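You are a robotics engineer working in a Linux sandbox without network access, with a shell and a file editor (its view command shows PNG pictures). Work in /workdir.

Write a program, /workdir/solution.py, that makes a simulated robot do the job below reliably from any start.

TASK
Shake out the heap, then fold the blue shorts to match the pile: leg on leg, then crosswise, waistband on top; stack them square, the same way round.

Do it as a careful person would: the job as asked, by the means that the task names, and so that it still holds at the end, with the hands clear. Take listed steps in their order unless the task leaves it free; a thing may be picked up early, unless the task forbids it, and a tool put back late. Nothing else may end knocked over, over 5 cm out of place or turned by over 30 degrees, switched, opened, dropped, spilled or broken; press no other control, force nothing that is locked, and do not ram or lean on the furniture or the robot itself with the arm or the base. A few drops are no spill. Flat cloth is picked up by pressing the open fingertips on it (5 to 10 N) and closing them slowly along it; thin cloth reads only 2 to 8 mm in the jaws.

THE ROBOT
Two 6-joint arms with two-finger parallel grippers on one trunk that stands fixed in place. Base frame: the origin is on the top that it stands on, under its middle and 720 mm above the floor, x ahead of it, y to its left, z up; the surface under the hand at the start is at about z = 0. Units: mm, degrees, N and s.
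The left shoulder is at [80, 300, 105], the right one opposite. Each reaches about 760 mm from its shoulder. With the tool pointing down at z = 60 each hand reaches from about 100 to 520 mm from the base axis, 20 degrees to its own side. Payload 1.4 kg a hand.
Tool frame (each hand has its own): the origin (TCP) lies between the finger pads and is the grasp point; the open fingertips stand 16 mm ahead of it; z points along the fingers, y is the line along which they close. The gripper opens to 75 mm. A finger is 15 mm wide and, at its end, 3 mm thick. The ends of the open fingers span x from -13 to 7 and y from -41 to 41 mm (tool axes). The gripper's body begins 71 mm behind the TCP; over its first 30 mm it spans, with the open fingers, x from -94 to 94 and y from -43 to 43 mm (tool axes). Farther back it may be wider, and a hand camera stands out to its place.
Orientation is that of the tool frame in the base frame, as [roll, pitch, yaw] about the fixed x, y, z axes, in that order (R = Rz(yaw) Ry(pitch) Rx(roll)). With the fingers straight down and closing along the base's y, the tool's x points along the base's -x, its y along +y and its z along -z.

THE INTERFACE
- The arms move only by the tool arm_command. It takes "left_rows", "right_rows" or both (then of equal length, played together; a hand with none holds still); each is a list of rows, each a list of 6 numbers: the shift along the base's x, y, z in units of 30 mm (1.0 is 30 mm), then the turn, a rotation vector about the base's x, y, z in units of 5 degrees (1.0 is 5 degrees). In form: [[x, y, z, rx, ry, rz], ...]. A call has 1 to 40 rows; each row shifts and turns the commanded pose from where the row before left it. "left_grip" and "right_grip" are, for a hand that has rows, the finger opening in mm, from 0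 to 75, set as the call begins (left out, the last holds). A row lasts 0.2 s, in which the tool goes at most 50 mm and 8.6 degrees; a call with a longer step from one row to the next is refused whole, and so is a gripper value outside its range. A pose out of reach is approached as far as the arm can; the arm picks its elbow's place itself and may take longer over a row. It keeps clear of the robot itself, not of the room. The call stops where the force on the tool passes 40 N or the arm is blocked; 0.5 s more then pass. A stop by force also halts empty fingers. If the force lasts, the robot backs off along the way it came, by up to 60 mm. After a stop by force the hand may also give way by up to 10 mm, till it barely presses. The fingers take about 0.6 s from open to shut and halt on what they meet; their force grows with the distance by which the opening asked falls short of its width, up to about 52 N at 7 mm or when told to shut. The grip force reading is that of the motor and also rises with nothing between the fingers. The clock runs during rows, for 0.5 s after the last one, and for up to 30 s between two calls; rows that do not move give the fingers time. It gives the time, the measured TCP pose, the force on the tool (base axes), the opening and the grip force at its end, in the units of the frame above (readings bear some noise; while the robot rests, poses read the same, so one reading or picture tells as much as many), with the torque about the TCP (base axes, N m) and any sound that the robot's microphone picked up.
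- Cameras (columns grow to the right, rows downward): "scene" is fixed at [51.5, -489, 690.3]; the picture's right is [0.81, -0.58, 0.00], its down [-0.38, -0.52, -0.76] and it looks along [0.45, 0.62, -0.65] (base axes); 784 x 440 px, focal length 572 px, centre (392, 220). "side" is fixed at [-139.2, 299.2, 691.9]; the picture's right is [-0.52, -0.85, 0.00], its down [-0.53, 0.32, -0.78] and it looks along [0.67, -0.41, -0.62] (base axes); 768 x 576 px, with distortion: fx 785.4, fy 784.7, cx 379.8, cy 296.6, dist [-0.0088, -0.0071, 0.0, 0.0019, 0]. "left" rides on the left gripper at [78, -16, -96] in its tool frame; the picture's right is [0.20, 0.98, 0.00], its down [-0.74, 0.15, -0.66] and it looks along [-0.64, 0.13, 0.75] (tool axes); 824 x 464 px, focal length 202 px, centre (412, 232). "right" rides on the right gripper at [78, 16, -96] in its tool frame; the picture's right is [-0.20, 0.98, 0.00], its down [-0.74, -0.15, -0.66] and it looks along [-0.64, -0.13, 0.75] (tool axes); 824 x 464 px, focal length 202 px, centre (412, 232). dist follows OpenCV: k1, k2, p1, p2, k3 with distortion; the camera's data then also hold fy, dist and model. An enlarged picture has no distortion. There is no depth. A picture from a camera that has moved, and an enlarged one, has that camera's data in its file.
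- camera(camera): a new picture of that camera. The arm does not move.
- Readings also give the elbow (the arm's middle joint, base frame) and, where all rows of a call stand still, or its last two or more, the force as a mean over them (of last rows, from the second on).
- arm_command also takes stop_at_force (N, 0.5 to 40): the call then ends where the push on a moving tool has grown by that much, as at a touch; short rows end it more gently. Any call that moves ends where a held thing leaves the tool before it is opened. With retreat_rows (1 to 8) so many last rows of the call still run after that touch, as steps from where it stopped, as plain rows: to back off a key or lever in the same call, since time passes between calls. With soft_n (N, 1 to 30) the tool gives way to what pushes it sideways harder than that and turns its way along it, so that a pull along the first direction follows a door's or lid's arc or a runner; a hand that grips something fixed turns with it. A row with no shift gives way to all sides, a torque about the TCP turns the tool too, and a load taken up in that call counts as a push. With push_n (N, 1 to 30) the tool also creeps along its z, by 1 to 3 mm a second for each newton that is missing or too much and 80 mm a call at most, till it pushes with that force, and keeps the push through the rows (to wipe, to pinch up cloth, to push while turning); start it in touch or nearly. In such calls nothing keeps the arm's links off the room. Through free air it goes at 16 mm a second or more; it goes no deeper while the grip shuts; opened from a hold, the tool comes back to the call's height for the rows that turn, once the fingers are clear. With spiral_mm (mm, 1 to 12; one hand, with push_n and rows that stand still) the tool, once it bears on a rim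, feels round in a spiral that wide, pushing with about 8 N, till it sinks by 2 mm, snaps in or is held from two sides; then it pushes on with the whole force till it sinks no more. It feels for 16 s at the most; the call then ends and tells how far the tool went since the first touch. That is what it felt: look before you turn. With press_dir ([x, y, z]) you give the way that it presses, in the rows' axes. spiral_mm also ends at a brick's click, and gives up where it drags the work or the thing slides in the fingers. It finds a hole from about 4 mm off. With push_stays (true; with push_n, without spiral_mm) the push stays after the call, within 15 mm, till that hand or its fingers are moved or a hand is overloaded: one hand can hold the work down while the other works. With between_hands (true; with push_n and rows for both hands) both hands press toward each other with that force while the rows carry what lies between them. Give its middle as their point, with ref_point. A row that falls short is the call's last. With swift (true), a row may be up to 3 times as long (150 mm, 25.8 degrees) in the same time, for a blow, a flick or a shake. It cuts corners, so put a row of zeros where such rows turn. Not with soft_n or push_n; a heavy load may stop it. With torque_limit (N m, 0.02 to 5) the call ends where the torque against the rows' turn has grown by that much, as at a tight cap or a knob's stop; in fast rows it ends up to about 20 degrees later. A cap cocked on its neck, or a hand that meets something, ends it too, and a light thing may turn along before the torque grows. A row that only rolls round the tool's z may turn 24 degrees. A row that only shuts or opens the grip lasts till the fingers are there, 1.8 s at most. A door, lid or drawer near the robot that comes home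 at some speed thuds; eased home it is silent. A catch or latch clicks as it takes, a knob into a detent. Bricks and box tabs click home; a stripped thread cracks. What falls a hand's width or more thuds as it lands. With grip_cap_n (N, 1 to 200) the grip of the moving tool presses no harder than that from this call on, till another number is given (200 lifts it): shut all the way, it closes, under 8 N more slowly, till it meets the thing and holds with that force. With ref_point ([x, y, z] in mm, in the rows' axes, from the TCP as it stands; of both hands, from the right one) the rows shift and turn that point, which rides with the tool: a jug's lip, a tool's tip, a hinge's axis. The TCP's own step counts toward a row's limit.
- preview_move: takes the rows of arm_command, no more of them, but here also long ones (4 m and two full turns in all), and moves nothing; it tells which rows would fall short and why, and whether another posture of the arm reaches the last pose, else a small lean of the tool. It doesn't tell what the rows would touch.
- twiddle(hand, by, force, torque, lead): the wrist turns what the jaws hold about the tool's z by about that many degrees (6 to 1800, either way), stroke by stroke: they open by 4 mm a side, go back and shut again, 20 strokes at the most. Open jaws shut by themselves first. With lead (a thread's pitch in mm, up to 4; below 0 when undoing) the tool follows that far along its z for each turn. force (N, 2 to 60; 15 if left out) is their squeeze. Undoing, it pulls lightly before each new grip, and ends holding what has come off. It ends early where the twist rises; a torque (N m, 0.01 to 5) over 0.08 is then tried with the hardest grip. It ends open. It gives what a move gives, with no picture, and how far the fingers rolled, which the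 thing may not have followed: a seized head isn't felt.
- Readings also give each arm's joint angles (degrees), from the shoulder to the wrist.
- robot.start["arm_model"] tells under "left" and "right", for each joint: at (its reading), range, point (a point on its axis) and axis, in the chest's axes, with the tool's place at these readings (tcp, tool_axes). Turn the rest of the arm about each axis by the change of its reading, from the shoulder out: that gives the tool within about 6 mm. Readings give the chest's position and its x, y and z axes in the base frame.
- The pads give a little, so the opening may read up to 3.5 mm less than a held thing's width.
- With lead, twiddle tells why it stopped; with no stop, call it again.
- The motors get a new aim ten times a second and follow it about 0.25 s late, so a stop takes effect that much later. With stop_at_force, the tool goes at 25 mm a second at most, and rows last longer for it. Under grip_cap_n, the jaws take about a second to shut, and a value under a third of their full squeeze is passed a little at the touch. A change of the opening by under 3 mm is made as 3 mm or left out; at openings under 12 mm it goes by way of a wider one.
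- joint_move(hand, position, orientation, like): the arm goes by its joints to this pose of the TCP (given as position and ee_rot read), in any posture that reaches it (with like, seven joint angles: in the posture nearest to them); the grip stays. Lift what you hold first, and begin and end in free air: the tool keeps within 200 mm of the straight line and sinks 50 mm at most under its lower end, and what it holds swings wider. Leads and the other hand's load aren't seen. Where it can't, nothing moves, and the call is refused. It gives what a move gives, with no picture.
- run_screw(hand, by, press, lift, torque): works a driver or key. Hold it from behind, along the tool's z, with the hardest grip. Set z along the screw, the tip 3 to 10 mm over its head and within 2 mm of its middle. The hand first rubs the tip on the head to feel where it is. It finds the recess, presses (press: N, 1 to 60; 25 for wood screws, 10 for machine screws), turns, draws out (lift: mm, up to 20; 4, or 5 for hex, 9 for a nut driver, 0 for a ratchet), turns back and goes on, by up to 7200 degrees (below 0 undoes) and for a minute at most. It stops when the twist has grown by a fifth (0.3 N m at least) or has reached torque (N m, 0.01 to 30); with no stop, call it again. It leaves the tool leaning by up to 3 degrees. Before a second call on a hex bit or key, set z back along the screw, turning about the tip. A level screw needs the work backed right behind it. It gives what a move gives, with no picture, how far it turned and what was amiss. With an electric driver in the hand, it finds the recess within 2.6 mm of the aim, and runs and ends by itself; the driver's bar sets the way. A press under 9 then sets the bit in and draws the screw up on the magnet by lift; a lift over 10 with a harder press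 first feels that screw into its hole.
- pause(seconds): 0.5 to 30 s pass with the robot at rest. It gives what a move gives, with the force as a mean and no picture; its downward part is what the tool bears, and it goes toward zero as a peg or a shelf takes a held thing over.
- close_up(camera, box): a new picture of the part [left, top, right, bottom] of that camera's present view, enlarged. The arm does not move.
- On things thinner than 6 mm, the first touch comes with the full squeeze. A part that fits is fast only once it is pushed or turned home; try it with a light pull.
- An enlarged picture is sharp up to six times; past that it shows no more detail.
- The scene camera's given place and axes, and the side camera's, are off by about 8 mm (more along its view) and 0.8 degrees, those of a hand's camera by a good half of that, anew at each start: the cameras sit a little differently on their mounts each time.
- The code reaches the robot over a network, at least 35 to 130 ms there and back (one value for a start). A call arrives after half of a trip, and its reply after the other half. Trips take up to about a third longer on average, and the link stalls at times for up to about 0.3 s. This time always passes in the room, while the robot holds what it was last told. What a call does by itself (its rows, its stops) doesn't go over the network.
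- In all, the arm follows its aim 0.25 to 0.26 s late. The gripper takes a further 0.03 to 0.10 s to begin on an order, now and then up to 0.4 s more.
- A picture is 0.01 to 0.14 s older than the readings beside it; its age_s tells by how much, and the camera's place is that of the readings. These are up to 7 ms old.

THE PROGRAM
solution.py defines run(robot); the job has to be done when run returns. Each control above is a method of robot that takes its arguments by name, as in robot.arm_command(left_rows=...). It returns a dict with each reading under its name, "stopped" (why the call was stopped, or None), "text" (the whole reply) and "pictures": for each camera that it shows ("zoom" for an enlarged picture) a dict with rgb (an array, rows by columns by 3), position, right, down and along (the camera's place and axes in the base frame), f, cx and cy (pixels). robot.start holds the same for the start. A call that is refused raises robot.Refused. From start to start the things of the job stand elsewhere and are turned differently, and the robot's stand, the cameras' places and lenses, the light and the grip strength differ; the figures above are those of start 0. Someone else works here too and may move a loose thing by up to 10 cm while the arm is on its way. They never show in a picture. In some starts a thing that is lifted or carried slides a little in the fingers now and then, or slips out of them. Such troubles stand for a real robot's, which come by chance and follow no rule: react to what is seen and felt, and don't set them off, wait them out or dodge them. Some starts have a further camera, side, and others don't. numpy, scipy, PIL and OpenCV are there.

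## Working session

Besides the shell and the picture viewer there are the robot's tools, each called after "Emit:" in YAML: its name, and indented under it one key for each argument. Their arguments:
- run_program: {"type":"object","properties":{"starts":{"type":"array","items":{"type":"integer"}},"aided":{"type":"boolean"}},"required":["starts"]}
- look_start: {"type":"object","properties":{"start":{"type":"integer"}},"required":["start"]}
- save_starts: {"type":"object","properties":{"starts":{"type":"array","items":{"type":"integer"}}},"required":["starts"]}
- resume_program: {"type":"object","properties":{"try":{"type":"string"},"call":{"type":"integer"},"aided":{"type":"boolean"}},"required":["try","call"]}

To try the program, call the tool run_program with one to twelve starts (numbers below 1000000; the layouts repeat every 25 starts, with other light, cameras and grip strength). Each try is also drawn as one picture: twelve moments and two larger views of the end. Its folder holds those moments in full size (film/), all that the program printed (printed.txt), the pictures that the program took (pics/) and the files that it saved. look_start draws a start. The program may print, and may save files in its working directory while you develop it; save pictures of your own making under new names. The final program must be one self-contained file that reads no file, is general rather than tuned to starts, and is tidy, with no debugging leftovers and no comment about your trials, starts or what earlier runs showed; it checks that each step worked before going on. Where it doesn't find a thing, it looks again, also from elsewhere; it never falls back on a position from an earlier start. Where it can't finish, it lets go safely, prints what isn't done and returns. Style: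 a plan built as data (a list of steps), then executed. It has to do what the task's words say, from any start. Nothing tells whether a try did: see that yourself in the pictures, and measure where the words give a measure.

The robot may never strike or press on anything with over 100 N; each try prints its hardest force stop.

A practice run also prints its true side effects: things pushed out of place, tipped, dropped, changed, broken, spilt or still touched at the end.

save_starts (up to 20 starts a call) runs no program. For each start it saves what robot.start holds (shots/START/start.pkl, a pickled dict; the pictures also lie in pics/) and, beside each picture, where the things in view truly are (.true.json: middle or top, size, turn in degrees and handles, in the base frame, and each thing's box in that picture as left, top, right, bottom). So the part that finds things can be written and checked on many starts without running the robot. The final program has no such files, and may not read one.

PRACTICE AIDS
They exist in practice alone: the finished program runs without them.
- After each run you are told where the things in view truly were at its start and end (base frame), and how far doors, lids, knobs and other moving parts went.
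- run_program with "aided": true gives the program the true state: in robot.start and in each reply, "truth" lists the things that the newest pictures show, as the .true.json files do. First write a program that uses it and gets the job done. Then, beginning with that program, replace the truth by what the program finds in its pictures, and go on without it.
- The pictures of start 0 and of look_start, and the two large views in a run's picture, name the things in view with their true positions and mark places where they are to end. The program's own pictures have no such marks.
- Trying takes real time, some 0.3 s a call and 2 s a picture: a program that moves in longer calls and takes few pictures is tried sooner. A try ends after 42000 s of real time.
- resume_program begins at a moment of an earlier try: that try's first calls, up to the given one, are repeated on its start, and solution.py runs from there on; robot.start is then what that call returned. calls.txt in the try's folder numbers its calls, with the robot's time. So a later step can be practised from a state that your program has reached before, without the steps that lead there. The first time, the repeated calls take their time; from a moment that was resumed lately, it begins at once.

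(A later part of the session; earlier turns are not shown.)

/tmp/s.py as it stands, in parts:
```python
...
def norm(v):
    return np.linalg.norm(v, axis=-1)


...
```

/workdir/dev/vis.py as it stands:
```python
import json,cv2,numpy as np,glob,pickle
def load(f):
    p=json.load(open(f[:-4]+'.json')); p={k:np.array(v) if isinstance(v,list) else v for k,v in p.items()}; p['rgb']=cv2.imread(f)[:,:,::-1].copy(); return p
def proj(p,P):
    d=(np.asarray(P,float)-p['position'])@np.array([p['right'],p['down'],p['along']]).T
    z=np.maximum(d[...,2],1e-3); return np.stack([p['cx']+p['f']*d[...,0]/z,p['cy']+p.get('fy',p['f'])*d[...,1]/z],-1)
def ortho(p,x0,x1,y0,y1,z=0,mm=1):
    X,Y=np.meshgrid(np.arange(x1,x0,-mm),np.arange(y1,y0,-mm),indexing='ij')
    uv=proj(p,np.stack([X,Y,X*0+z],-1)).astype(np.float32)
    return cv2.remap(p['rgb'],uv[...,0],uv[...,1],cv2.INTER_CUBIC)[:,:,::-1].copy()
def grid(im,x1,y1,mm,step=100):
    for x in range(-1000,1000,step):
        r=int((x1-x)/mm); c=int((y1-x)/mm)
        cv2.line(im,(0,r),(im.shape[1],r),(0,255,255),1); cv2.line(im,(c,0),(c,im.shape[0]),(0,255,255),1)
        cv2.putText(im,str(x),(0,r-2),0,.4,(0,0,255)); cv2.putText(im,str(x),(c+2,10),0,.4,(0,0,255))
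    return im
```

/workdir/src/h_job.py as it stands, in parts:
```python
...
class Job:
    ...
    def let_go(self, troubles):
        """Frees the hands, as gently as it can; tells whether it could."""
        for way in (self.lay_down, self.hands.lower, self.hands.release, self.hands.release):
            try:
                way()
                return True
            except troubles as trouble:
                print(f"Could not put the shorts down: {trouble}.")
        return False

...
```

Emit:
run_program:
  starts: [13,22]
  aided: true

```text
start 13: the program ran to its end; ended at 26 s after 21 calls; force stops 0; side effects: none; picture: runs/054_start13/film.png
truly, at the start (base frame, mm): blue shorts middle [255.0, 246.0, 34.0], its own corners (two of the hem, then the upper outer ends) [[297.0, 265.0, 1.0], [210.0, 362.0, 1.0], [129.0, 297.0, 5.0], [199.0, 165.0, 2.0]], the middle of its top edge [192.0, 292.0, 1.0], 18% lying open; folded shorts middle [510.0, -101.0, 34.0], turned 138.0 degrees; folded shorts middle [522.0, -87.0, 18.0], turned 136.0 degrees; clothes board middle [515.0, -100.0, 5.0], turned 137.0 degrees; table gas stove middle [566.0, -665.0, 50.0], turned -45.0 degrees
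truly, at the end (base frame, mm): blue shorts middle [255.0, 246.0, 34.0], its own corners (two of the hem, then the upper outer ends) [[297.0, 265.0, 1.0], [210.0, 362.0, 1.0], [129.0, 297.0, 5.0], [199.0, 165.0, 2.0]], the middle of its top edge [192.0, 292.0, 1.0], 18% lying open; folded shorts middle [510.0, -101.0, 34.0], turned 138.0 degrees

start 22: the program ran to its end; ended at 25 s after 21 calls; force stops 0; side effects: none; picture: runs/054_start22/film.png
truly, at the start (base frame, mm): blue shorts middle [293.0, -215.0, 34.0], its own corners (two of the hem, then the upper outer ends) [[322.0, -252.0, 1.0], [396.0, -144.0, 1.0], [313.0, -81.0, 5.0], [201.0, -181.0, 2.0]], the middle of its top edge [324.0, -143.0, 1.0], 18% lying open
truly, at the end (base frame, mm): blue shorts middle [293.0, -215.0, 34.0], its own corners (two of the hem, then the upper outer ends) [[322.0, -252.0, 1.0], [396.0, -144.0, 1.0], [313.0, -81.0, 5.0], [201.0, -181.0, 2.0]], the middle of its top edge [324.0, -143.0, 1.0], 18% lying open
```

```bash
cd /workdir; cp old/solution_048.py solution.py
```

```text
(no output)
```

```bash
cd /workdir; cat > dev/mosaic.py <<'E'
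import sys,pickle,numpy as np,cv2
sys.path.insert(0,'/workdir/dev')
from vis import grid
ims=[]
for d in sys.argv[1:]:
    P=pickle.load(open(f'/workdir/runs/{d}/pics.pkl','rb'))
    mm=2.0; X,Y=np.meshgrid(np.arange(900,-500,-mm),np.arange(700,-1000,-mm),indexing='ij'); G=np.dstack([X,Y,0*X])
    best=np.zeros(X.shape); out=np.zeros(X.shape+(3,),np.uint8)
    for rgb,place,axes,f,c,clear in P:
        s=(G-place)@axes; uv=(c+f*s[...,:2]/np.maximum(s[...,2:],1e-2)).astype(np.float32)
        cl=cv2.fillPoly(clear.copy(),[np.array([[345,180],[480,180],[625,300],[560,464],[265,464],[200,300]])],0)
        ok=cv2.remap(cl,uv,None,cv2.INTER_NEAREST)>0
        w=ok/(100+np.linalg.norm(G[...,:2]-place[:2],axis=-1))
        col=cv2.remap(rgb,uv,None,cv2.INTER_LINEAR); m=w>best; out[m]=col[m][:,::-1]; best=np.maximum(best,w)
    ims.append(grid(out,900,700,mm,200))
cv2.imwrite('/workdir/view/a.jpg',np.hstack(ims))
E
python3 dev/mosaic.py 054_start13 054_start22
```

```text
(no output)
```

View /workdir/view/a.jpg

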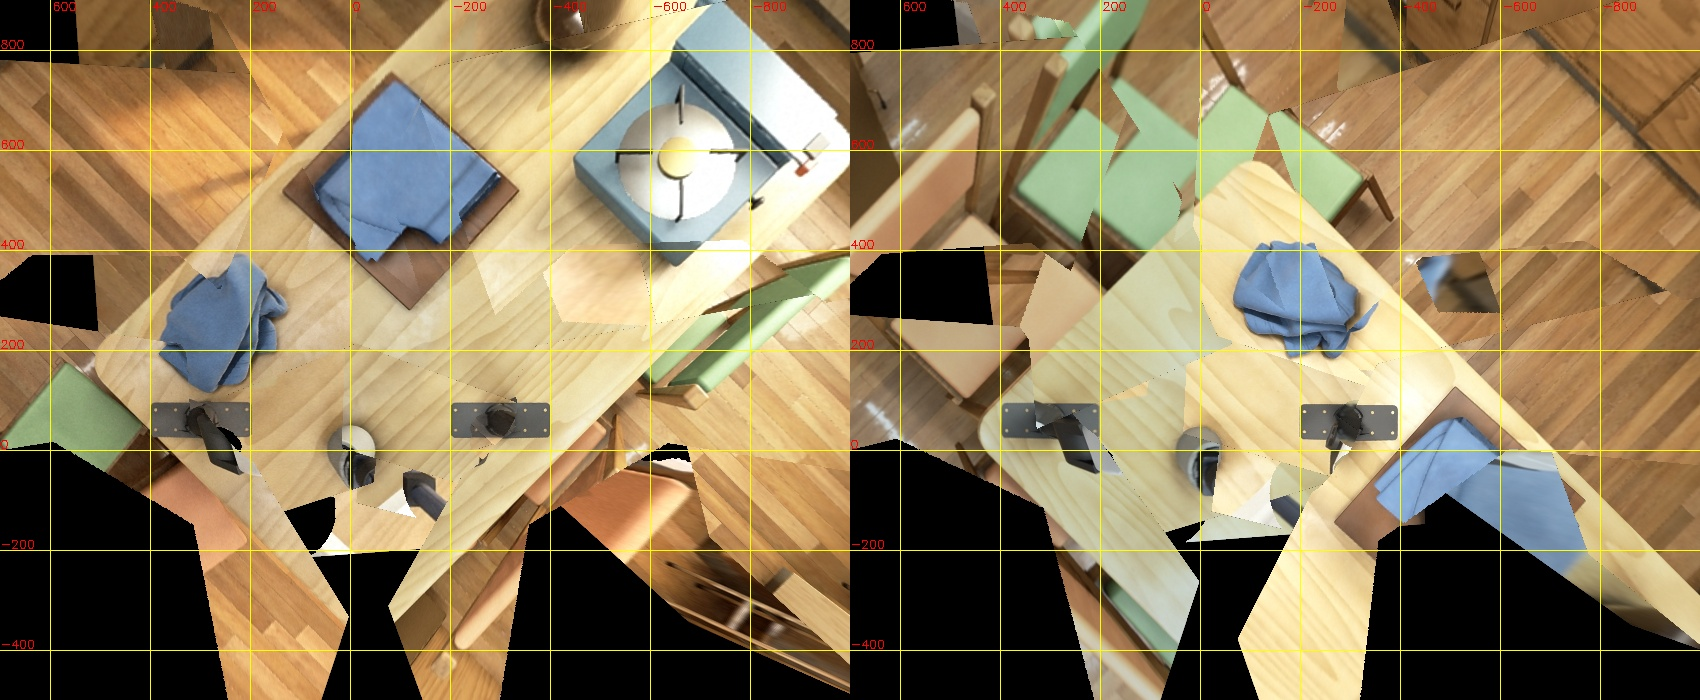

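```bash
cd /workdir; for r in 043 044 047 048; do for d in runs/${r}_*; do echo "$d: $(grep -E 'Could not|Not done|lie folded' $d/printed.txt | sed 's/Could not //' | cut -c1-90 | tr '\n' '|')"; done; done; ls old; cat dev/um.py; cat dev/fin.py
```

```text
runs/043_start375: The shorts lie folded on the pile.|
runs/043_start376: spread the shorts by their waistband: the hands held only a part of the waistband.|spread the shorts by their waistband: the hands held only a part of the waistband.|spread the shorts by their waistband: the hands held only a part of the waistband.|spread the shorts by their waistband: the hands held only a part of the waistband.|spread the shorts by their waistband: the hands held only a part of the waistband.|spread the shorts by their waistband: the arms were stopped (stopped in row 2 (left hand):|spread the shorts by their waistband: the hands held only a part of the waistband.|spread the shorts by their waistband: the hands held only a part of the waistband.|The shorts lie folded on the pile.|
runs/043_start377: The shorts lie folded on the pile.|
runs/043_start378: The shorts lie folded on the pile.|
runs/043_start379: spread the shorts by their waistband: the jaws did not catch all of the cloth.|The shorts lie folded on the pile.|
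runs/043_start380: The shorts lie folded on the pile.|
runs/043_start387: spread the shorts by their waistband: a leg lies doubled over.|spread the shorts by their waistband: row 2 steps farther than a row can; nothing moved.|spread the shorts by their waistband: the cloth is out of reach.|spread the shorts by their waistband: the cloth is out of reach.|spread the shorts by their waistband: the cloth is out of reach.|spread the shorts by their waistband: the cloth is out of reach.|spread the shorts by their waistband: the cloth is out of reach.|spread the shorts by their waistband: the cloth is out of reach.|spread the shorts by their waistband: the cloth is out of reach.|spread the shorts by their waistband: the arms were stopped (stopped in row 2 (right hand)|put the shorts down: the arms were stopped (stopped in row 2 (right hand): the arm was blo|Not done: spread the shorts by their waistband; lay the legs side by side; fold leg on leg|
runs/043_start394: The shorts lie folded on the pile.|
runs/043_start395: The shorts lie folded on the pile.|
runs/043_start396: spread the shorts by their waistband: the jaws did not catch all of the cloth.|spread the shorts by their waistband: the jaws did not catch all of the cloth.|spread the shorts by their waistband: the jaws did not catch all of the cloth.|spread the shorts by their waistband: the hands held only a part of the waistband.|spread the shorts by their waistband: the hands held only a part of the waistband.|spread the shorts by their waistband: the jaws did not catch all of the cloth.|spread the shorts by their waistband: the jaws did not catch all of the cloth.|spread the shorts by their waistband: the jaws did not catch all of the cloth.|spread the shorts by their waistband: the hands held only a part of the waistband.|spread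 the shorts by their waistband: the hands held only a part of the waistband.|Not done: spread the shorts by their waistband; lay the legs side by side; fold leg on leg|
runs/043_start398: The shorts lie folded on the pile.|
runs/043_start399: have the stack square: an edge of the shorts lies 25 mm from the pile's.|Not done: have the stack square.|
runs/044_start423: The shorts lie folded on the pile.|
runs/044_start424: The shorts lie folded on the pile.|
runs/044_start425: The shorts lie folded on the pile.|
runs/044_start426: spread the shorts by their waistband: the hands held only a part of the waistband.|The shorts lie folded on the pile.|
runs/044_start427: fold leg on leg: the jaws did not catch all of the cloth.|fold leg on leg: the legs do not lie on each other.|spread the shorts by their waistband: the hands held only a part of the waistband.|spread the shorts by their waistband: the jaws did not catch all of the cloth.|spread the shorts by their waistband: the hands held only a part of the waistband.|spread the shorts by their waistband: the hands held only a part of the waistband.|spread the shorts by their waistband: the hands held only a part of the waistband.|spread the shorts by their waistband: the jaws did not catch all of the cloth.|spread the shorts by their waistband: the hands held only a part of the waistband.|spread the shorts by their waistband: the hands held only a part of the waistband.|spread the shorts by their waistband: the hands held only a part of the waistband.|spread the shorts by their waistband: the hands held only a part of the waistband.|Not done: spread the shorts by their waistband; lay the legs side by side; fold leg on leg|
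runs/044_start428: have the stack square: an edge of the shorts lies 33 mm from the pile's.|Not done: have the stack square.|
runs/044_start429: The shorts lie folded on the pile.|
runs/044_start430: The shorts lie folded on the pile.|
runs/044_start431: The shorts lie folded on the pile.|
runs/044_start432: spread the shorts by their waistband: a leg lies doubled over.|The shorts lie folded on the pile.|
runs/044_start433: The shorts lie folded on the pile.|
runs/044_start434: fold leg on leg: the jaws did not catch all of the cloth.|have the stack square: an edge of the shorts lies 30 mm from the pile's.|Not done: have the stack square.|
runs/047_start427: The shorts lie folded on the pile.|
runs/047_start435: The shorts lie folded on the pile.|
runs/047_start436: The shorts lie folded on the pile.|
runs/047_start437: have the stack square: an edge of the shorts lies 37 mm from the pile's.|Not done: have the stack square.|
runs/047_start439: spread the shorts by their waistband: a leg lies doubled over.|The shorts lie folded on the pile.|
runs/047_start440: spread the shorts by their waistband: a leg lies doubled over.|The shorts lie folded on the pile.|
runs/047_start441: The shorts lie folded on the pile.|
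runs/047_start442: The shorts lie folded on the pile.|
runs/047_start443: The shorts lie folded on the pile.|
runs/047_start444: spread the shorts by their waistband: a leg lies doubled over.|spread the shorts by their waistband: a leg lies doubled over.|The shorts lie folded on the pile.|
runs/047_start445: The shorts lie folded on the pile.|
runs/047_start446: have the stack square: an edge of the shorts lies 27 mm from the pile's.|Not done: have the stack square.|
runs/048_start448: fold crosswise onto the pile: the jaws did not catch all of the cloth.|lay the legs' side on the pile's: the jaws did not catch all of the cloth.|lay the legs' side on the pile's: the jaws did not catch all of the cloth.|have the stack square: an edge of the shorts lies 47 mm from the pile's.|Not done: have the stack square.|
runs/048_start449: The shorts lie folded on the pile.|
runs/048_start450: The shorts lie folded on the pile.|
runs/048_start451: spread the shorts by their waistband: the hands held only a part of the waistband.|The shorts lie folded on the pile.|
runs/048_start452: The shorts lie folded on the pile.|
runs/048_start453: lay the legs' side on the pile's: the jaws did not catch all of the cloth.|The shorts lie folded on the pile.|
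runs/048_start454: lay the legs' side on the pile's: the arms were stopped (stopped in row 1 (left hand): the|The shorts lie folded on the pile.|
runs/048_start455: spread the shorts by their waistband: a leg lies over the waistband.|spread the shorts by their waistband: the hands held only a part of the waistband.|spread the shorts by their waistband: a leg lies doubled over.|The shorts lie folded on the pile.|
runs/048_start456: The shorts lie folded on the pile.|
runs/048_start457: The shorts lie folded on the pile.|
runs/048_start458: lay the legs' side on the pile's: the jaws did not catch all of the cloth.|The shorts lie folded on the pile.|
runs/048_start459: The shorts lie folded on the pile.|
solution_039.py
solution_044.py
solution_048.py
src_014
src_015
src_019
src_020
src_027
src_034
src_035
src_036
src_037
src_039
src_040
src_042
src_043
src_044
src_048
wrapper_020.py
# um.py RUN [starts] : measures the end of unaided tries against the pile as their own survey saw it
import os; os.environ['OMP_NUM_THREADS']='1'; os.environ['OPENBLAS_NUM_THREADS']='1'
import sys,glob,json; sys.path.insert(0,'/workdir/dev')
from data import *; from sheet import sheet
from scipy.optimize import least_squares
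class U:
    def __init__(s,run,start):
        s.d=f'/workdir/runs/{run}_start{start}'; st=pickle.load(open(f'/workdir/shots/{start}/start.pkl','rb')); s.start=start
        s.home=(np.delete(np.array([st[n+'_joint angles'] for n in HANDS]),2,axis=1)-ZEROS)*SENSES
        s.mount=[Picture(st['pictures'][n],h,s.home,s.home).mount for h,n in enumerate(HANDS)]
        s.F=sorted((f for f in glob.glob(s.d+'/pics/*.png') if int(f.split('/')[-1].split('_')[0])>0),key=lambda f:int(f.split('/')[-1].split('_')[0]))
        s.H=[f for f in s.F if 'zoom' not in f]; z=s.F.index(next(f for f in s.F if 'zoom' in f)); ref=s.F[z-6:z]
        P=[s.raw(f) for f in ref]; seats=np.pad([mount_error(P[h::2]) for h in (0,1)],[(0,0),(6,3)]); rng=np.random.default_rng(0)
        for a in range(6):
            s.E=seats+rng.normal(0,0.6*LASTING,(2,12))*(a>0); s.marks=[Landmarks(p.corrected(s.E[p.h].copy())) for p in P]; s.E+=true_up(s.marks,lasting=LASTING)
            if np.mean([p.agreement for p in P])>0.57: break
        s.P=P; s.pile=fit(View(Grid((250,-100),(500,700),3.),P,40),FOLDED)[0]
    def data(s,f): d=json.load(open(f[:-3]+'json')); d['rgb']=cv2.imread(f)[...,::-1]; return d
    def raw(s,f):
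        d=s.data(f); h=int('right' in f.split('/')[-1]); A=np.array([d['right'],d['down'],d['along']]).T; m=s.mount[h]
        def r(x): t,a,_=skeleton(np.array([x,x])); return np.r_[t[h]+a[h]@m[0]-d['position'],200*(a[h]@m[1]-A).ravel()]
        x=min((least_squares(r,L[h]) for L in LOOKS),key=lambda o:o.cost+1e-3*abs(o.x).sum()).x
        q=min(LOOKS,key=lambda L:abs(L[h]-x).max()).copy(); q[h]=x; return Picture(d,h,q,s.home)
    def pic(s,f): p=s.raw(f); p.corrected(s.E[p.h].copy()); true_up([Landmarks(p)],s.marks,coarsest=7); return p
def top(u,p,t,z=52):
    g=Grid(u.pile.place(MIDDLE),200,1.,u.pile.angle); im=show(g,p.sample(g.raised(z))[0]); poly(im,g,u.pile.place(FOLDED)); poly(im,g,u.pile.place([[-25,-25],[293,-25],[293,312],[-25,312]]),(0,0,255)); return label(im,t)
def f(a):
    u=U(*a); P=[u.pic(f) for f in u.H[-3:]]
    try: c=u.pile.local(View(Grid(u.pile.place(MIDDLE),230,2.,u.pile.angle),P,50).points); e=np.r_[c.min(0),c.max(0)].round()
    except Trouble: e=np.zeros(4)
    return top(u,P[-1],str(a[1])),f'{a[1]} near,right,far,left {e} size {e[2:]-e[:2]} pile {u.pile.place(MIDDLE).round()}'
if __name__=='__main__':
    from multiprocessing import Pool
    run=sys.argv[1]; S=[int(s) for s in sys.argv[2:]] or sorted(int(d.split('start')[1]) for d in glob.glob(f'runs/{run}_*'))
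    with Pool(2) as p: O=p.map(f,[(run,s) for s in S],1)
    print(*[o[1] for o in O],sep='\n'); sheet([o[0] for o in O],4,401)
# fin.py RUN... : the true end state in the pile's frame
import sys,glob; sys.path.insert(0,'/workdir/dev')
from data import *
for run in sys.argv[1:]:
  for d in sorted(glob.glob(f'runs/{run}_*'),key=lambda d:int(d.split('start')[1])):
    s=int(d.split('start')[1])
    try: R=Run(run,s)
    except Exception as e: continue
    n=max(R.C); t=R.truth(n); p=R.truth(n,'folded shorts')
    if not t or not p or 'neck' not in t: print(run,s,'none'); continue
    F=Frame(Frame(np.array(p['centre'][:2]),p['yaw']-90).place([-136,-145]),p['yaw']-90)
    L=open(d+'/log.txt').read().split('\n'); g=lambda k:[l[len(k)+1:].replace('. ',' ').replace('.]',']') for l in L if l.startswith(k)]
    print(run,s,'neck',F.local(np.array(t['neck'])).round().astype(int),'c',F.local(np.array(t['own_corners'])).round().astype(int).tolist(),'z',round(t['top_z']),'edges',g('edges'),'lack',g('lack'),'legs',g('legs')[-1:])
```

```bash
cd /workdir; python3 dev/fin.py 042 043 047 2>&1 | cut -c1-260; cat dev/vs.py; cat dev/uz.py; cat dev/data.py; grep -n "log(" src/*.py | cut -c1-220
```

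```text
042 381 neck [ 7 -6] c [[66, 267], [142, 287], [-1, 164], [6, 164]] z 79 edges ['[ -8 -11  17   9]'] lack ['4'] legs ['[257 214]']
042 382 neck [-6 20] c [[58, 283], [128, 276], [0, 169], [11, 200]] z 78 edges ['[-8 -1  9 17]'] lack ['-4'] legs ['[227 246]']
042 383 neck [-5 27] c [[57, 269], [128, 267], [8, 168], [22, 206]] z 84 edges ['[-8 -5 13  3]'] lack ['10'] legs ['[219 237]']
042 384 neck [17 11] c [[94, 282], [123, 281], [19, 161], [35, 141]] z 79 edges ['[-0 -9 13  7]'] lack ['6'] legs ['[261 181]']
042 385 neck [11  0] c [[91, 293], [130, 284], [24, 154], [0, 176]] z 76 edges ['[-8 -5 15 15]'] lack ['-2'] legs ['[249 182]']
042 386 neck [21 -4] c [[80, 281], [124, 274], [16, 159], [52, 138]] z 82 edges ['[ -6 -11  11   5]'] lack ['8'] legs ['[278 270]']
042 387 neck [133 464] c [[275, 542], [47, 641], [3, 568], [190, 488]] z 99 edges ['[-50   9 -37   1]'] lack ['-4'] legs ['[193 243]']
042 389 neck [35  2] c [[111, 270], [90, 257], [41, 167], [41, 188]] z 78 edges ['[ -4 -17  13  11]'] lack ['4'] legs ['[240 272]']
042 390 neck [ 8 -8] c [[89, 292], [126, 237], [6, 158], [32, 146]] z 74 edges ['[  0 -11   5  13]'] lack ['2'] legs ['[212 191]']
042 391 neck [14  1] c [[104, 291], [152, 284], [-2, 167], [38, 160]] z 77 edges ['[-4 -5 11 17]'] lack ['-2'] legs ['[222 272]']
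042 392 neck [ 25 -15] c [[73, 288], [116, 270], [16, 153], [45, 128]] z 80 edges ['[  2 -19  11   9]'] lack ['4'] legs ['[242 280]']
042 393 neck [ 0 -1] c [[79, 281], [122, 258], [-8, 165], [41, 139]] z 76 edges ['[-6 -7 -1 17]'] lack ['-4'] legs ['[193 266]']
043 375 neck [-5 -8] c [[62, 301], [117, 276], [-13, 167], [-18, 163]] z 77 edges ['[-20 -15  -5  13]'] lack ['11', '13'] legs ['[280 251]']
043 376 neck [-4 28] c [[76, 254], [137, 243], [-11, 155], [-19, 184]] z 86 edges ['[-20  -1  -5   3]'] lack ['11', '17'] legs ['[197 209]']
043 377 neck [ 3 -9] c [[66, 282], [110, 270], [-7, 154], [29, 144]] z 77 edges ['[-8 -9 -3  7]'] lack ['9'] legs ['[230 268]']
043 378 neck [ 8 -3] c [[69, 290], [129, 281], [1, 146], [7, 181]] z 85 edges ['[ -8 -13   9  11]'] lack ['13', '13'] legs ['[245 269]']
043 379 neck [-20  33] c [[82, 280], [153, 290], [10, 161], [13, 175]] z 87 edges ['[-22  -3  19  21]'] lack ['-5'] legs ['[272 248]']
043 380 neck [  9 -21] c [[47, 276], [99, 253], [-7, 153], [-12, 151]] z 74 edges ['[-14 -19  -5  -1]'] lack ['15', '19'] legs ['[254 262]']
043 387 neck [ 88 543] c [[41, 589], [174, 445], [186, 573], [67, 585]] z 116 edges [] lack [] legs ['[151 235]']
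043 394 neck [ 16 -15] c [[77, 270], [133, 220], [-17, 151], [5, 156]] z 77 edges ['[-22  -9   1  21]'] lack ['17', '13'] legs ['[184 276]']
043 395 neck [-13  -8] c [[85, 283], [134, 274], [-17, 164], [45, 136]] z 76 edges ['[-16  -7   1   9]'] lack ['7'] legs ['[201 264]']
043 396 neck [164 464] c [[368, 692], [218, 660], [28, 589], [306, 411]] z 48 edges [] lack [] legs []
043 398 neck [-9 -6] c [[71, 289], [107, 284], [-4, 169], [-16, 162]] z 74 edges ['[-24  -9  -3  13]'] lack ['11', '5'] legs ['[237 258]']
043 399 neck [ -4 -10] c [[94, 294], [127, 269], [-3, 145], [28, 119]] z 83 edges ['[-18 -25   3  15]'] lack ['1'] legs ['[254 266]']
047 427 neck [ 5 26] c [[96, 295], [152, 275], [-20, 155], [28, 152]] z 86 edges ['[-16  -3   7  15]'] lack ['1'] legs ['[236 193]']
047 435 neck [20 -8] c [[98, 276], [146, 305], [1, 142], [22, 124]] z 83 edges ['[-14 -17   9  21]'] lack ['-11', '-7'] legs ['[253 196]']
047 436 neck [14 10] c [[57, 286], [153, 270], [13, 153], [35, 179]] z 81 edges ['[-0 -3 15  7]'] lack ['11', '9'] legs ['[260 270]']
047 437 neck [-1  6] c [[69, 297], [129, 285], [6, 181], [18, 170]] z 81 edges ['[-12  19 -37   7]'] lack ['5'] legs ['[191 259]']
047 439 neck [-3 -3] c [[97, 288], [156, 262], [-6, 163], [32, 157]] z 78 edges ['[-12  -5   5  11]'] lack ['5'] legs ['[166 280]']
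047 440 neck [ 2 17] c [[67, 294], [119, 256], [2, 168], [10, 192]] z 73 edges ['[-4 -5  3  9]'] lack ['7'] legs ['[174 168]']
047 441 neck [16 -2] c [[91, 292], [129, 283], [5, 153], [-4, 162]] z 79 edges ['[-12  -5   5  15]'] lack ['1'] legs ['[267 237]']
047 442 neck [-5 -5] c [[59, 287], [134, 293], [-18, 157], [28, 138]] z 74 edges ['[-10 -11   9   9]'] lack ['15', '15'] legs ['[275 266]']
047 443 neck [19  4] c [[80, 267], [140, 282], [8, 168], [23, 159]] z 83 edges ['[-4 -5 11  9]'] lack ['7'] legs ['[249 254]']
047 444 neck [13 -9] c [[95, 274], [141, 257], [7, 157], [19, 143]] z 74 edges ['[ -6 -13  15  11]'] lack ['5'] legs ['[161 258]']
047 445 neck [-3  5] c [[64, 291], [120, 267], [-5, 170], [5, 180]] z 79 edges ['[-10  -1   5   9]'] lack ['19', '17'] legs ['[211 256]']
047 446 neck [-3 23] c [[42, 274], [103, 309], [-3, 180], [23, 175]] z 83 edges ['[ -8   1 -11  27]'] lack ['-13', '-11'] legs ['[253 260]']
# vs.py RUN cols width name[,name] [starts...] : sheet of the program's drawn views
import sys,glob,os; sys.path.insert(0,'/workdir/dev')
from sheet import *
run,cols,w,names=sys.argv[1:5]; ds=[f'runs/{run}_start{s}' for s in sys.argv[5:]] or sorted(glob.glob(f'runs/{run}_*'),key=lambda d:int(d.split('start')[1].split('_')[0]))
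if os.path.exists('view/a.jpg'): os.remove('view/a.jpg')
sheet([cv2.resize(cv2.imread(f),(361,341)) if int(w)<=361 else cv2.imread(f) for d in ds for f in sorted(glob.glob(d+'/v*.jpg')) if any(n in f.split('/')[-1] for n in names.split(','))],int(cols),int(w))
# uz.py RUN cols width starts : calibrated top views of every look (both cameras merged) of unaided tries
import sys; sys.path.insert(0,'/workdir/dev')
from um import *
run,cols,w=sys.argv[1:4]; ims=[]
for a in sys.argv[4:]:
    s,_,last=a.partition(':'); u=U(run,int(s)); Z=[i for i,f in enumerate(u.F) if 'zoom' in f][::2]
    for i in Z[-int(last or 99):]:
        P=[]
        for k in (0,1):
            p=u.pic(u.F[i-2+k]); z=Picture(u.data(u.F[i+k]),p.h,p.q,p.home); z.place,z.axes,z.wood_blue=p.place,p.axes,p.wood_blue; P.append(z)
        g=Grid((400,np.clip(u.pile.place(MIDDLE)[1]+410,-40,175)),(300,360),1.5); A=[p.sample(g.raised(3)) for p in P]
        wt=np.array([ok*(1+(p.sort(g.raised(3))!=0))/(300+norm(g.points-p.place[:2])) for p,(c,ok) in zip(P,A)])
        ims.append(label(show(g,np.choose(wt.argmax(0)[...,None],[c for c,ok in A])*(wt.max(0)>0)[...,None]),s+' '+u.F[i].split('/')[-1][:3]))
sheet(ims,int(cols),int(w))
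import sys,os,time; sys.path.insert(0,'/workdir/dev')
from tops import *; from core import *
np.set_printoptions(suppress=True,precision=1,linewidth=200)
class Run:
    def __init__(s,run,start):
        s.d=f'/workdir/runs/{run}_start{start}'; s.C=calls(s.d); s.start=start; s.marks=None; s.cache=pickle.load(open(s.d+'/errs.pkl','rb')) if os.path.exists(s.d+'/errs.pkl') else {}
        s.shots=[n for n,c in s.C.items() if c[1]=='camera' and c[2]['camera'] in HANDS]; s.zooms=[n for n,c in s.C.items() if c[1]=='close_up']; s.ref=[k for k in s.shots if k<(s.zooms or [99])[0]]
    def q(s,n):
        r=[c[3] for k,c in s.C.items() if k<=n and 'left_joint angles' in c[3]][-1]; a=np.array([r[h+'_joint angles'] for h in HANDS]); return (np.delete(a,2,1)-[0,0,0,0,90,0])*[[-1,1,1,1,-1,-1],[1]*6]
    def raw0(s,n): return Picture(load(s.C[n][4]),HANDS.index(s.C[n][2]['camera']),s.q(n),s.q(0))
    def errors(s):
        if 'E' not in s.cache: s.survey()
        return s.cache['E']
    def body(s,n): return Body(s.q(0),s.errors()[:,:6])(s.q(n))
    def raw(s,n): p=s.raw0(n); return p.corrected(s.errors()[p.h].copy())
    def hovers(s):
        out=[]; import re
        for l in open(s.d+'/log.txt'):
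            if l.startswith('pinch'): pts={int(h):np.array(eval(p))[:2] for h,p in re.findall(r'(\d): \(array\((\[.*?\])',l)}
            if ' camera ' in l: n=int(l.split()[0][1:])
            if l.startswith('shift'): h=int(l.split()[1]); out.append((n,h,pts[h],l.strip()[8:]))
        return out
    def save(s): pickle.dump(s.cache,open(s.d+'/errs.pkl','wb'))
    def survey(s):
        P=[s.raw0(n) for n in s.ref]; E=np.zeros((2,12)); E[:,6:9]=[mount_error(P[h::2]) for h in(0,1)]; s.marks=[Landmarks(p.corrected(E[p.h].copy())) for p in P]
        if 'E' in s.cache:
            for n,p in zip(s.ref,P): p.corrected(s.cache[n])
        else: s.cache['E']=E+true_up(s.marks,lasting=LASTING); s.cache.update({n:p.errors for n,p in zip(s.ref,P)}); s.save()
    def pic(s,n):
        p=s.raw(n); m=max(k for k in s.shots if k<=n and s.C[k][2]['camera']==HANDS[p.h])
        if m not in s.cache:
            if not s.marks: s.survey()
            q=s.raw(m); true_up([Landmarks(q)],s.marks); s.cache[m]=q.errors; s.save()
        return p.corrected(s.cache[m])
    def truth(s,n,name='blue shorts'):
        for k in range(n,-1,-1):
            for t in s.C[k][3].get('truth') or []:
                if t['name']==name and not(name=='folded shorts' and t['centre'][2]<25): return t
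def show(g,rgb): return np.ascontiguousarray(rgb[::-1,::-1,::-1])
def px(g,p): return (2*g.half-g.cells(p))[...,::-1].round().astype(np.int32)
def mark(im,g,p,t,col=(0,0,255)): x,y=px(g,p); cv2.circle(im,(int(x),int(y)),2,col,-1); cv2.putText(im,t,(int(x)+3,int(y)),0,.6,col,2)
def poly(im,g,P,col=(0,255,255),closed=True): cv2.polylines(im,[px(g,np.array(P))],closed,col,1)
def rect(t): return np.array(t['centre'][:2])+np.array([[1,1],[1,-1],[-1,-1],[-1,1]])*t['size'][:2]/2@spin(2,t['yaw'])[:2,:2].T
def label(im,t): cv2.putText(im,t,(5,22),0,.7,(0,0,0),4); cv2.putText(im,t,(5,22),0,.7,(0,255,255),2); return im

def saved(run,start,name):
    """the views that the program drew"""
    R=Run(run,start); out=[]
    for f in sorted(glob.glob(f'{R.d}/v*_{name}*.pkl')):
        n,mid,half,z,poses=pickle.load(open(f,'rb'))[:5]; pics=[R.raw(k) for k in [k for k in R.zooms if k<=n][-len(poses):]]
        for p,c in zip(pics,poses): p.place,p.axes=c
        t=R.truth(7,'folded shorts'); g=Grid(mid,half,2.); v=View(g,pics,z,grown(filled(g,Frame(Frame(np.array(t['centre'][:2]),t['yaw']-90).place([-136,-145]),t['yaw']-90).place(FOLDED)),12)&(z<20)); v.n=n; v.R=R; out.append(v)
    return out
src/b_arms.py:216:                log("snapped", h)
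src/b_arms.py:259:            log("anchor refused")
src/b_arms.py:264:        log("anchor", h, self.lag().round(2))
src/b_arms.py:292:                log("adrift", h, self.lag().round(2))
src/c_pics.py:5:    return np.log(2 * rgb[..., 2] / (rgb[..., 0] + rgb[..., 1]))
src/c_pics.py:117:        shade = blurred(np.log(self.sample(points)[0][..., 1:].sum(-1) + 10), 1)
src/c_pics.py:163:            shade = blurred(np.log(rgb[..., 1:].sum(-1) + 10), 1)
src/d_cal.py:18:        self.grey = cv2.GaussianBlur(np.log(picture.rgb @ np.float32([0.5, 0.3, 0.2]) + 20),
src/d_cal.py:112:    light = np.log(np.max([picture.rgb.max(-1) for picture in pictures], 0) + np.float32(40))
src/e_eyes.py:48:            log("survey", np.round(shares, 2).tolist())
src/e_eyes.py:59:            log("agree", [round(p.agreement, 2) for p in pictures])
src/f_shapes.py:86:        shade = np.log(rgb[..., 1:].sum(-1) + 10).reshape(patches.shape[:-1]).mean(-1)
src/g_hands.py:57:        log("pinch", round(cost, 1), q.round().tolist(), {h: (a.point.round(), round(a.yaw), round(facing(arms.body(q)[1][h]))) for h, a in aims.items()})
src/g_hands.py:67:        log("offs", np.round(offs).tolist())
src/g_hands.py:74:            log("TRY", force, {h: (pinches[h].least, round(pinches[h].opening), arms.width(h), arms.tips()[h] - aims[h].point) for h in thin})
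src/h_job.py:35:        log("pile", pile, overlap)
src/h_job.py:71:        log("span", round(span), round(self.taut))
src/h_job.py:212:        log("lengths", np.round(lengths))
src/h_job.py:216:        log("legs", np.round(leg_widths(self.view, self.desk, self.join)))
src/h_job.py:225:            log("hems", left, right)
src/h_job.py:253:        log("span", round(hands.span()))
src/h_job.py:267:        log("overlap", fit(self.view, HALVED, [-78])[1])
src/h_job.py:290:        log("halved", round(shorts.angle), round(waist, 1), cloth.min(0), cloth.max(0))
src/h_job.py:299:        log("grips", grips.round().tolist(), round(span), round(hands.span()))
src/h_job.py:300:        log("across", round(inner), round(outer), round(slant), round(side))
src/h_job.py:316:        log("span", round(hands.span()), self.arms.q[0].round(), (self.arms.body(self.arms.q)[1][0] @ [-95, 0, 29]).round())
src/h_job.py:321:        log("placed", first, pile.local(self.arms.tips()).round().tolist(), self.arms.tips()[:, 2].round())
src/h_job.py:339:        log("over", round(over))
src/h_job.py:346:            log("set", pile.local(hands.held[1]).round(), pile.local(self.arms.tips()[1]).round(), self.arms.tips()[1, 2].round())
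src/h_job.py:357:            log("lack", round(lack))
src/h_job.py:362:            log("took", (pile.local(hands.held[0]) - spot).round())
src/h_job.py:367:            log("tugged", (pile.local(self.arms.tips()[0]) - spot).round(), self.arms.tips()[0, 2].round())
src/h_job.py:377:        log("edges", off.round())
src/h_job.py:429:            log("TROUBLE", step.name, trouble)
```

```bash
cd /workdir; python3 dev/um.py 048
```

```text
448 near,right,far,left [-40. -53. 268. 287.] size [308. 340.] pile [ 441. -285.]
449 near,right,far,left [ -8. -11. 274. 293.] size [282. 304.] pile [ 383. -284.]
450 near,right,far,left [-12. -17. 276. 303.] size [288. 320.] pile [ 439. -297.]
451 near,right,far,left [-14.  -3. 272. 297.] size [286. 300.] pile [ 334. -239.]
452 near,right,far,left [-12. -19. 270. 295.] size [282. 314.] pile [ 357. -282.]
453 near,right,far,left [-18.  -9. 268. 291.] size [286. 300.] pile [ 394. -304.]
454 near,right,far,left [-12. -11. 274. 293.] size [286. 304.] pile [ 432. -368.]
455 near,right,far,left [-14. -11. 270. 297.] size [284. 308.] pile [ 408. -276.]
456 near,right,far,left [-16. -15. 270. 295.] size [286. 310.] pile [ 443. -357.]
457 near,right,far,left [-16. -13. 270. 297.] size [286. 310.] pile [ 342. -365.]
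458 near,right,far,left [-12. -13. 276. 291.] size [288. 304.] pile [ 447. -365.]
459 near,right,far,left [-18. -21. 272. 293.] size [290. 314.] pile [ 452. -300.]
```

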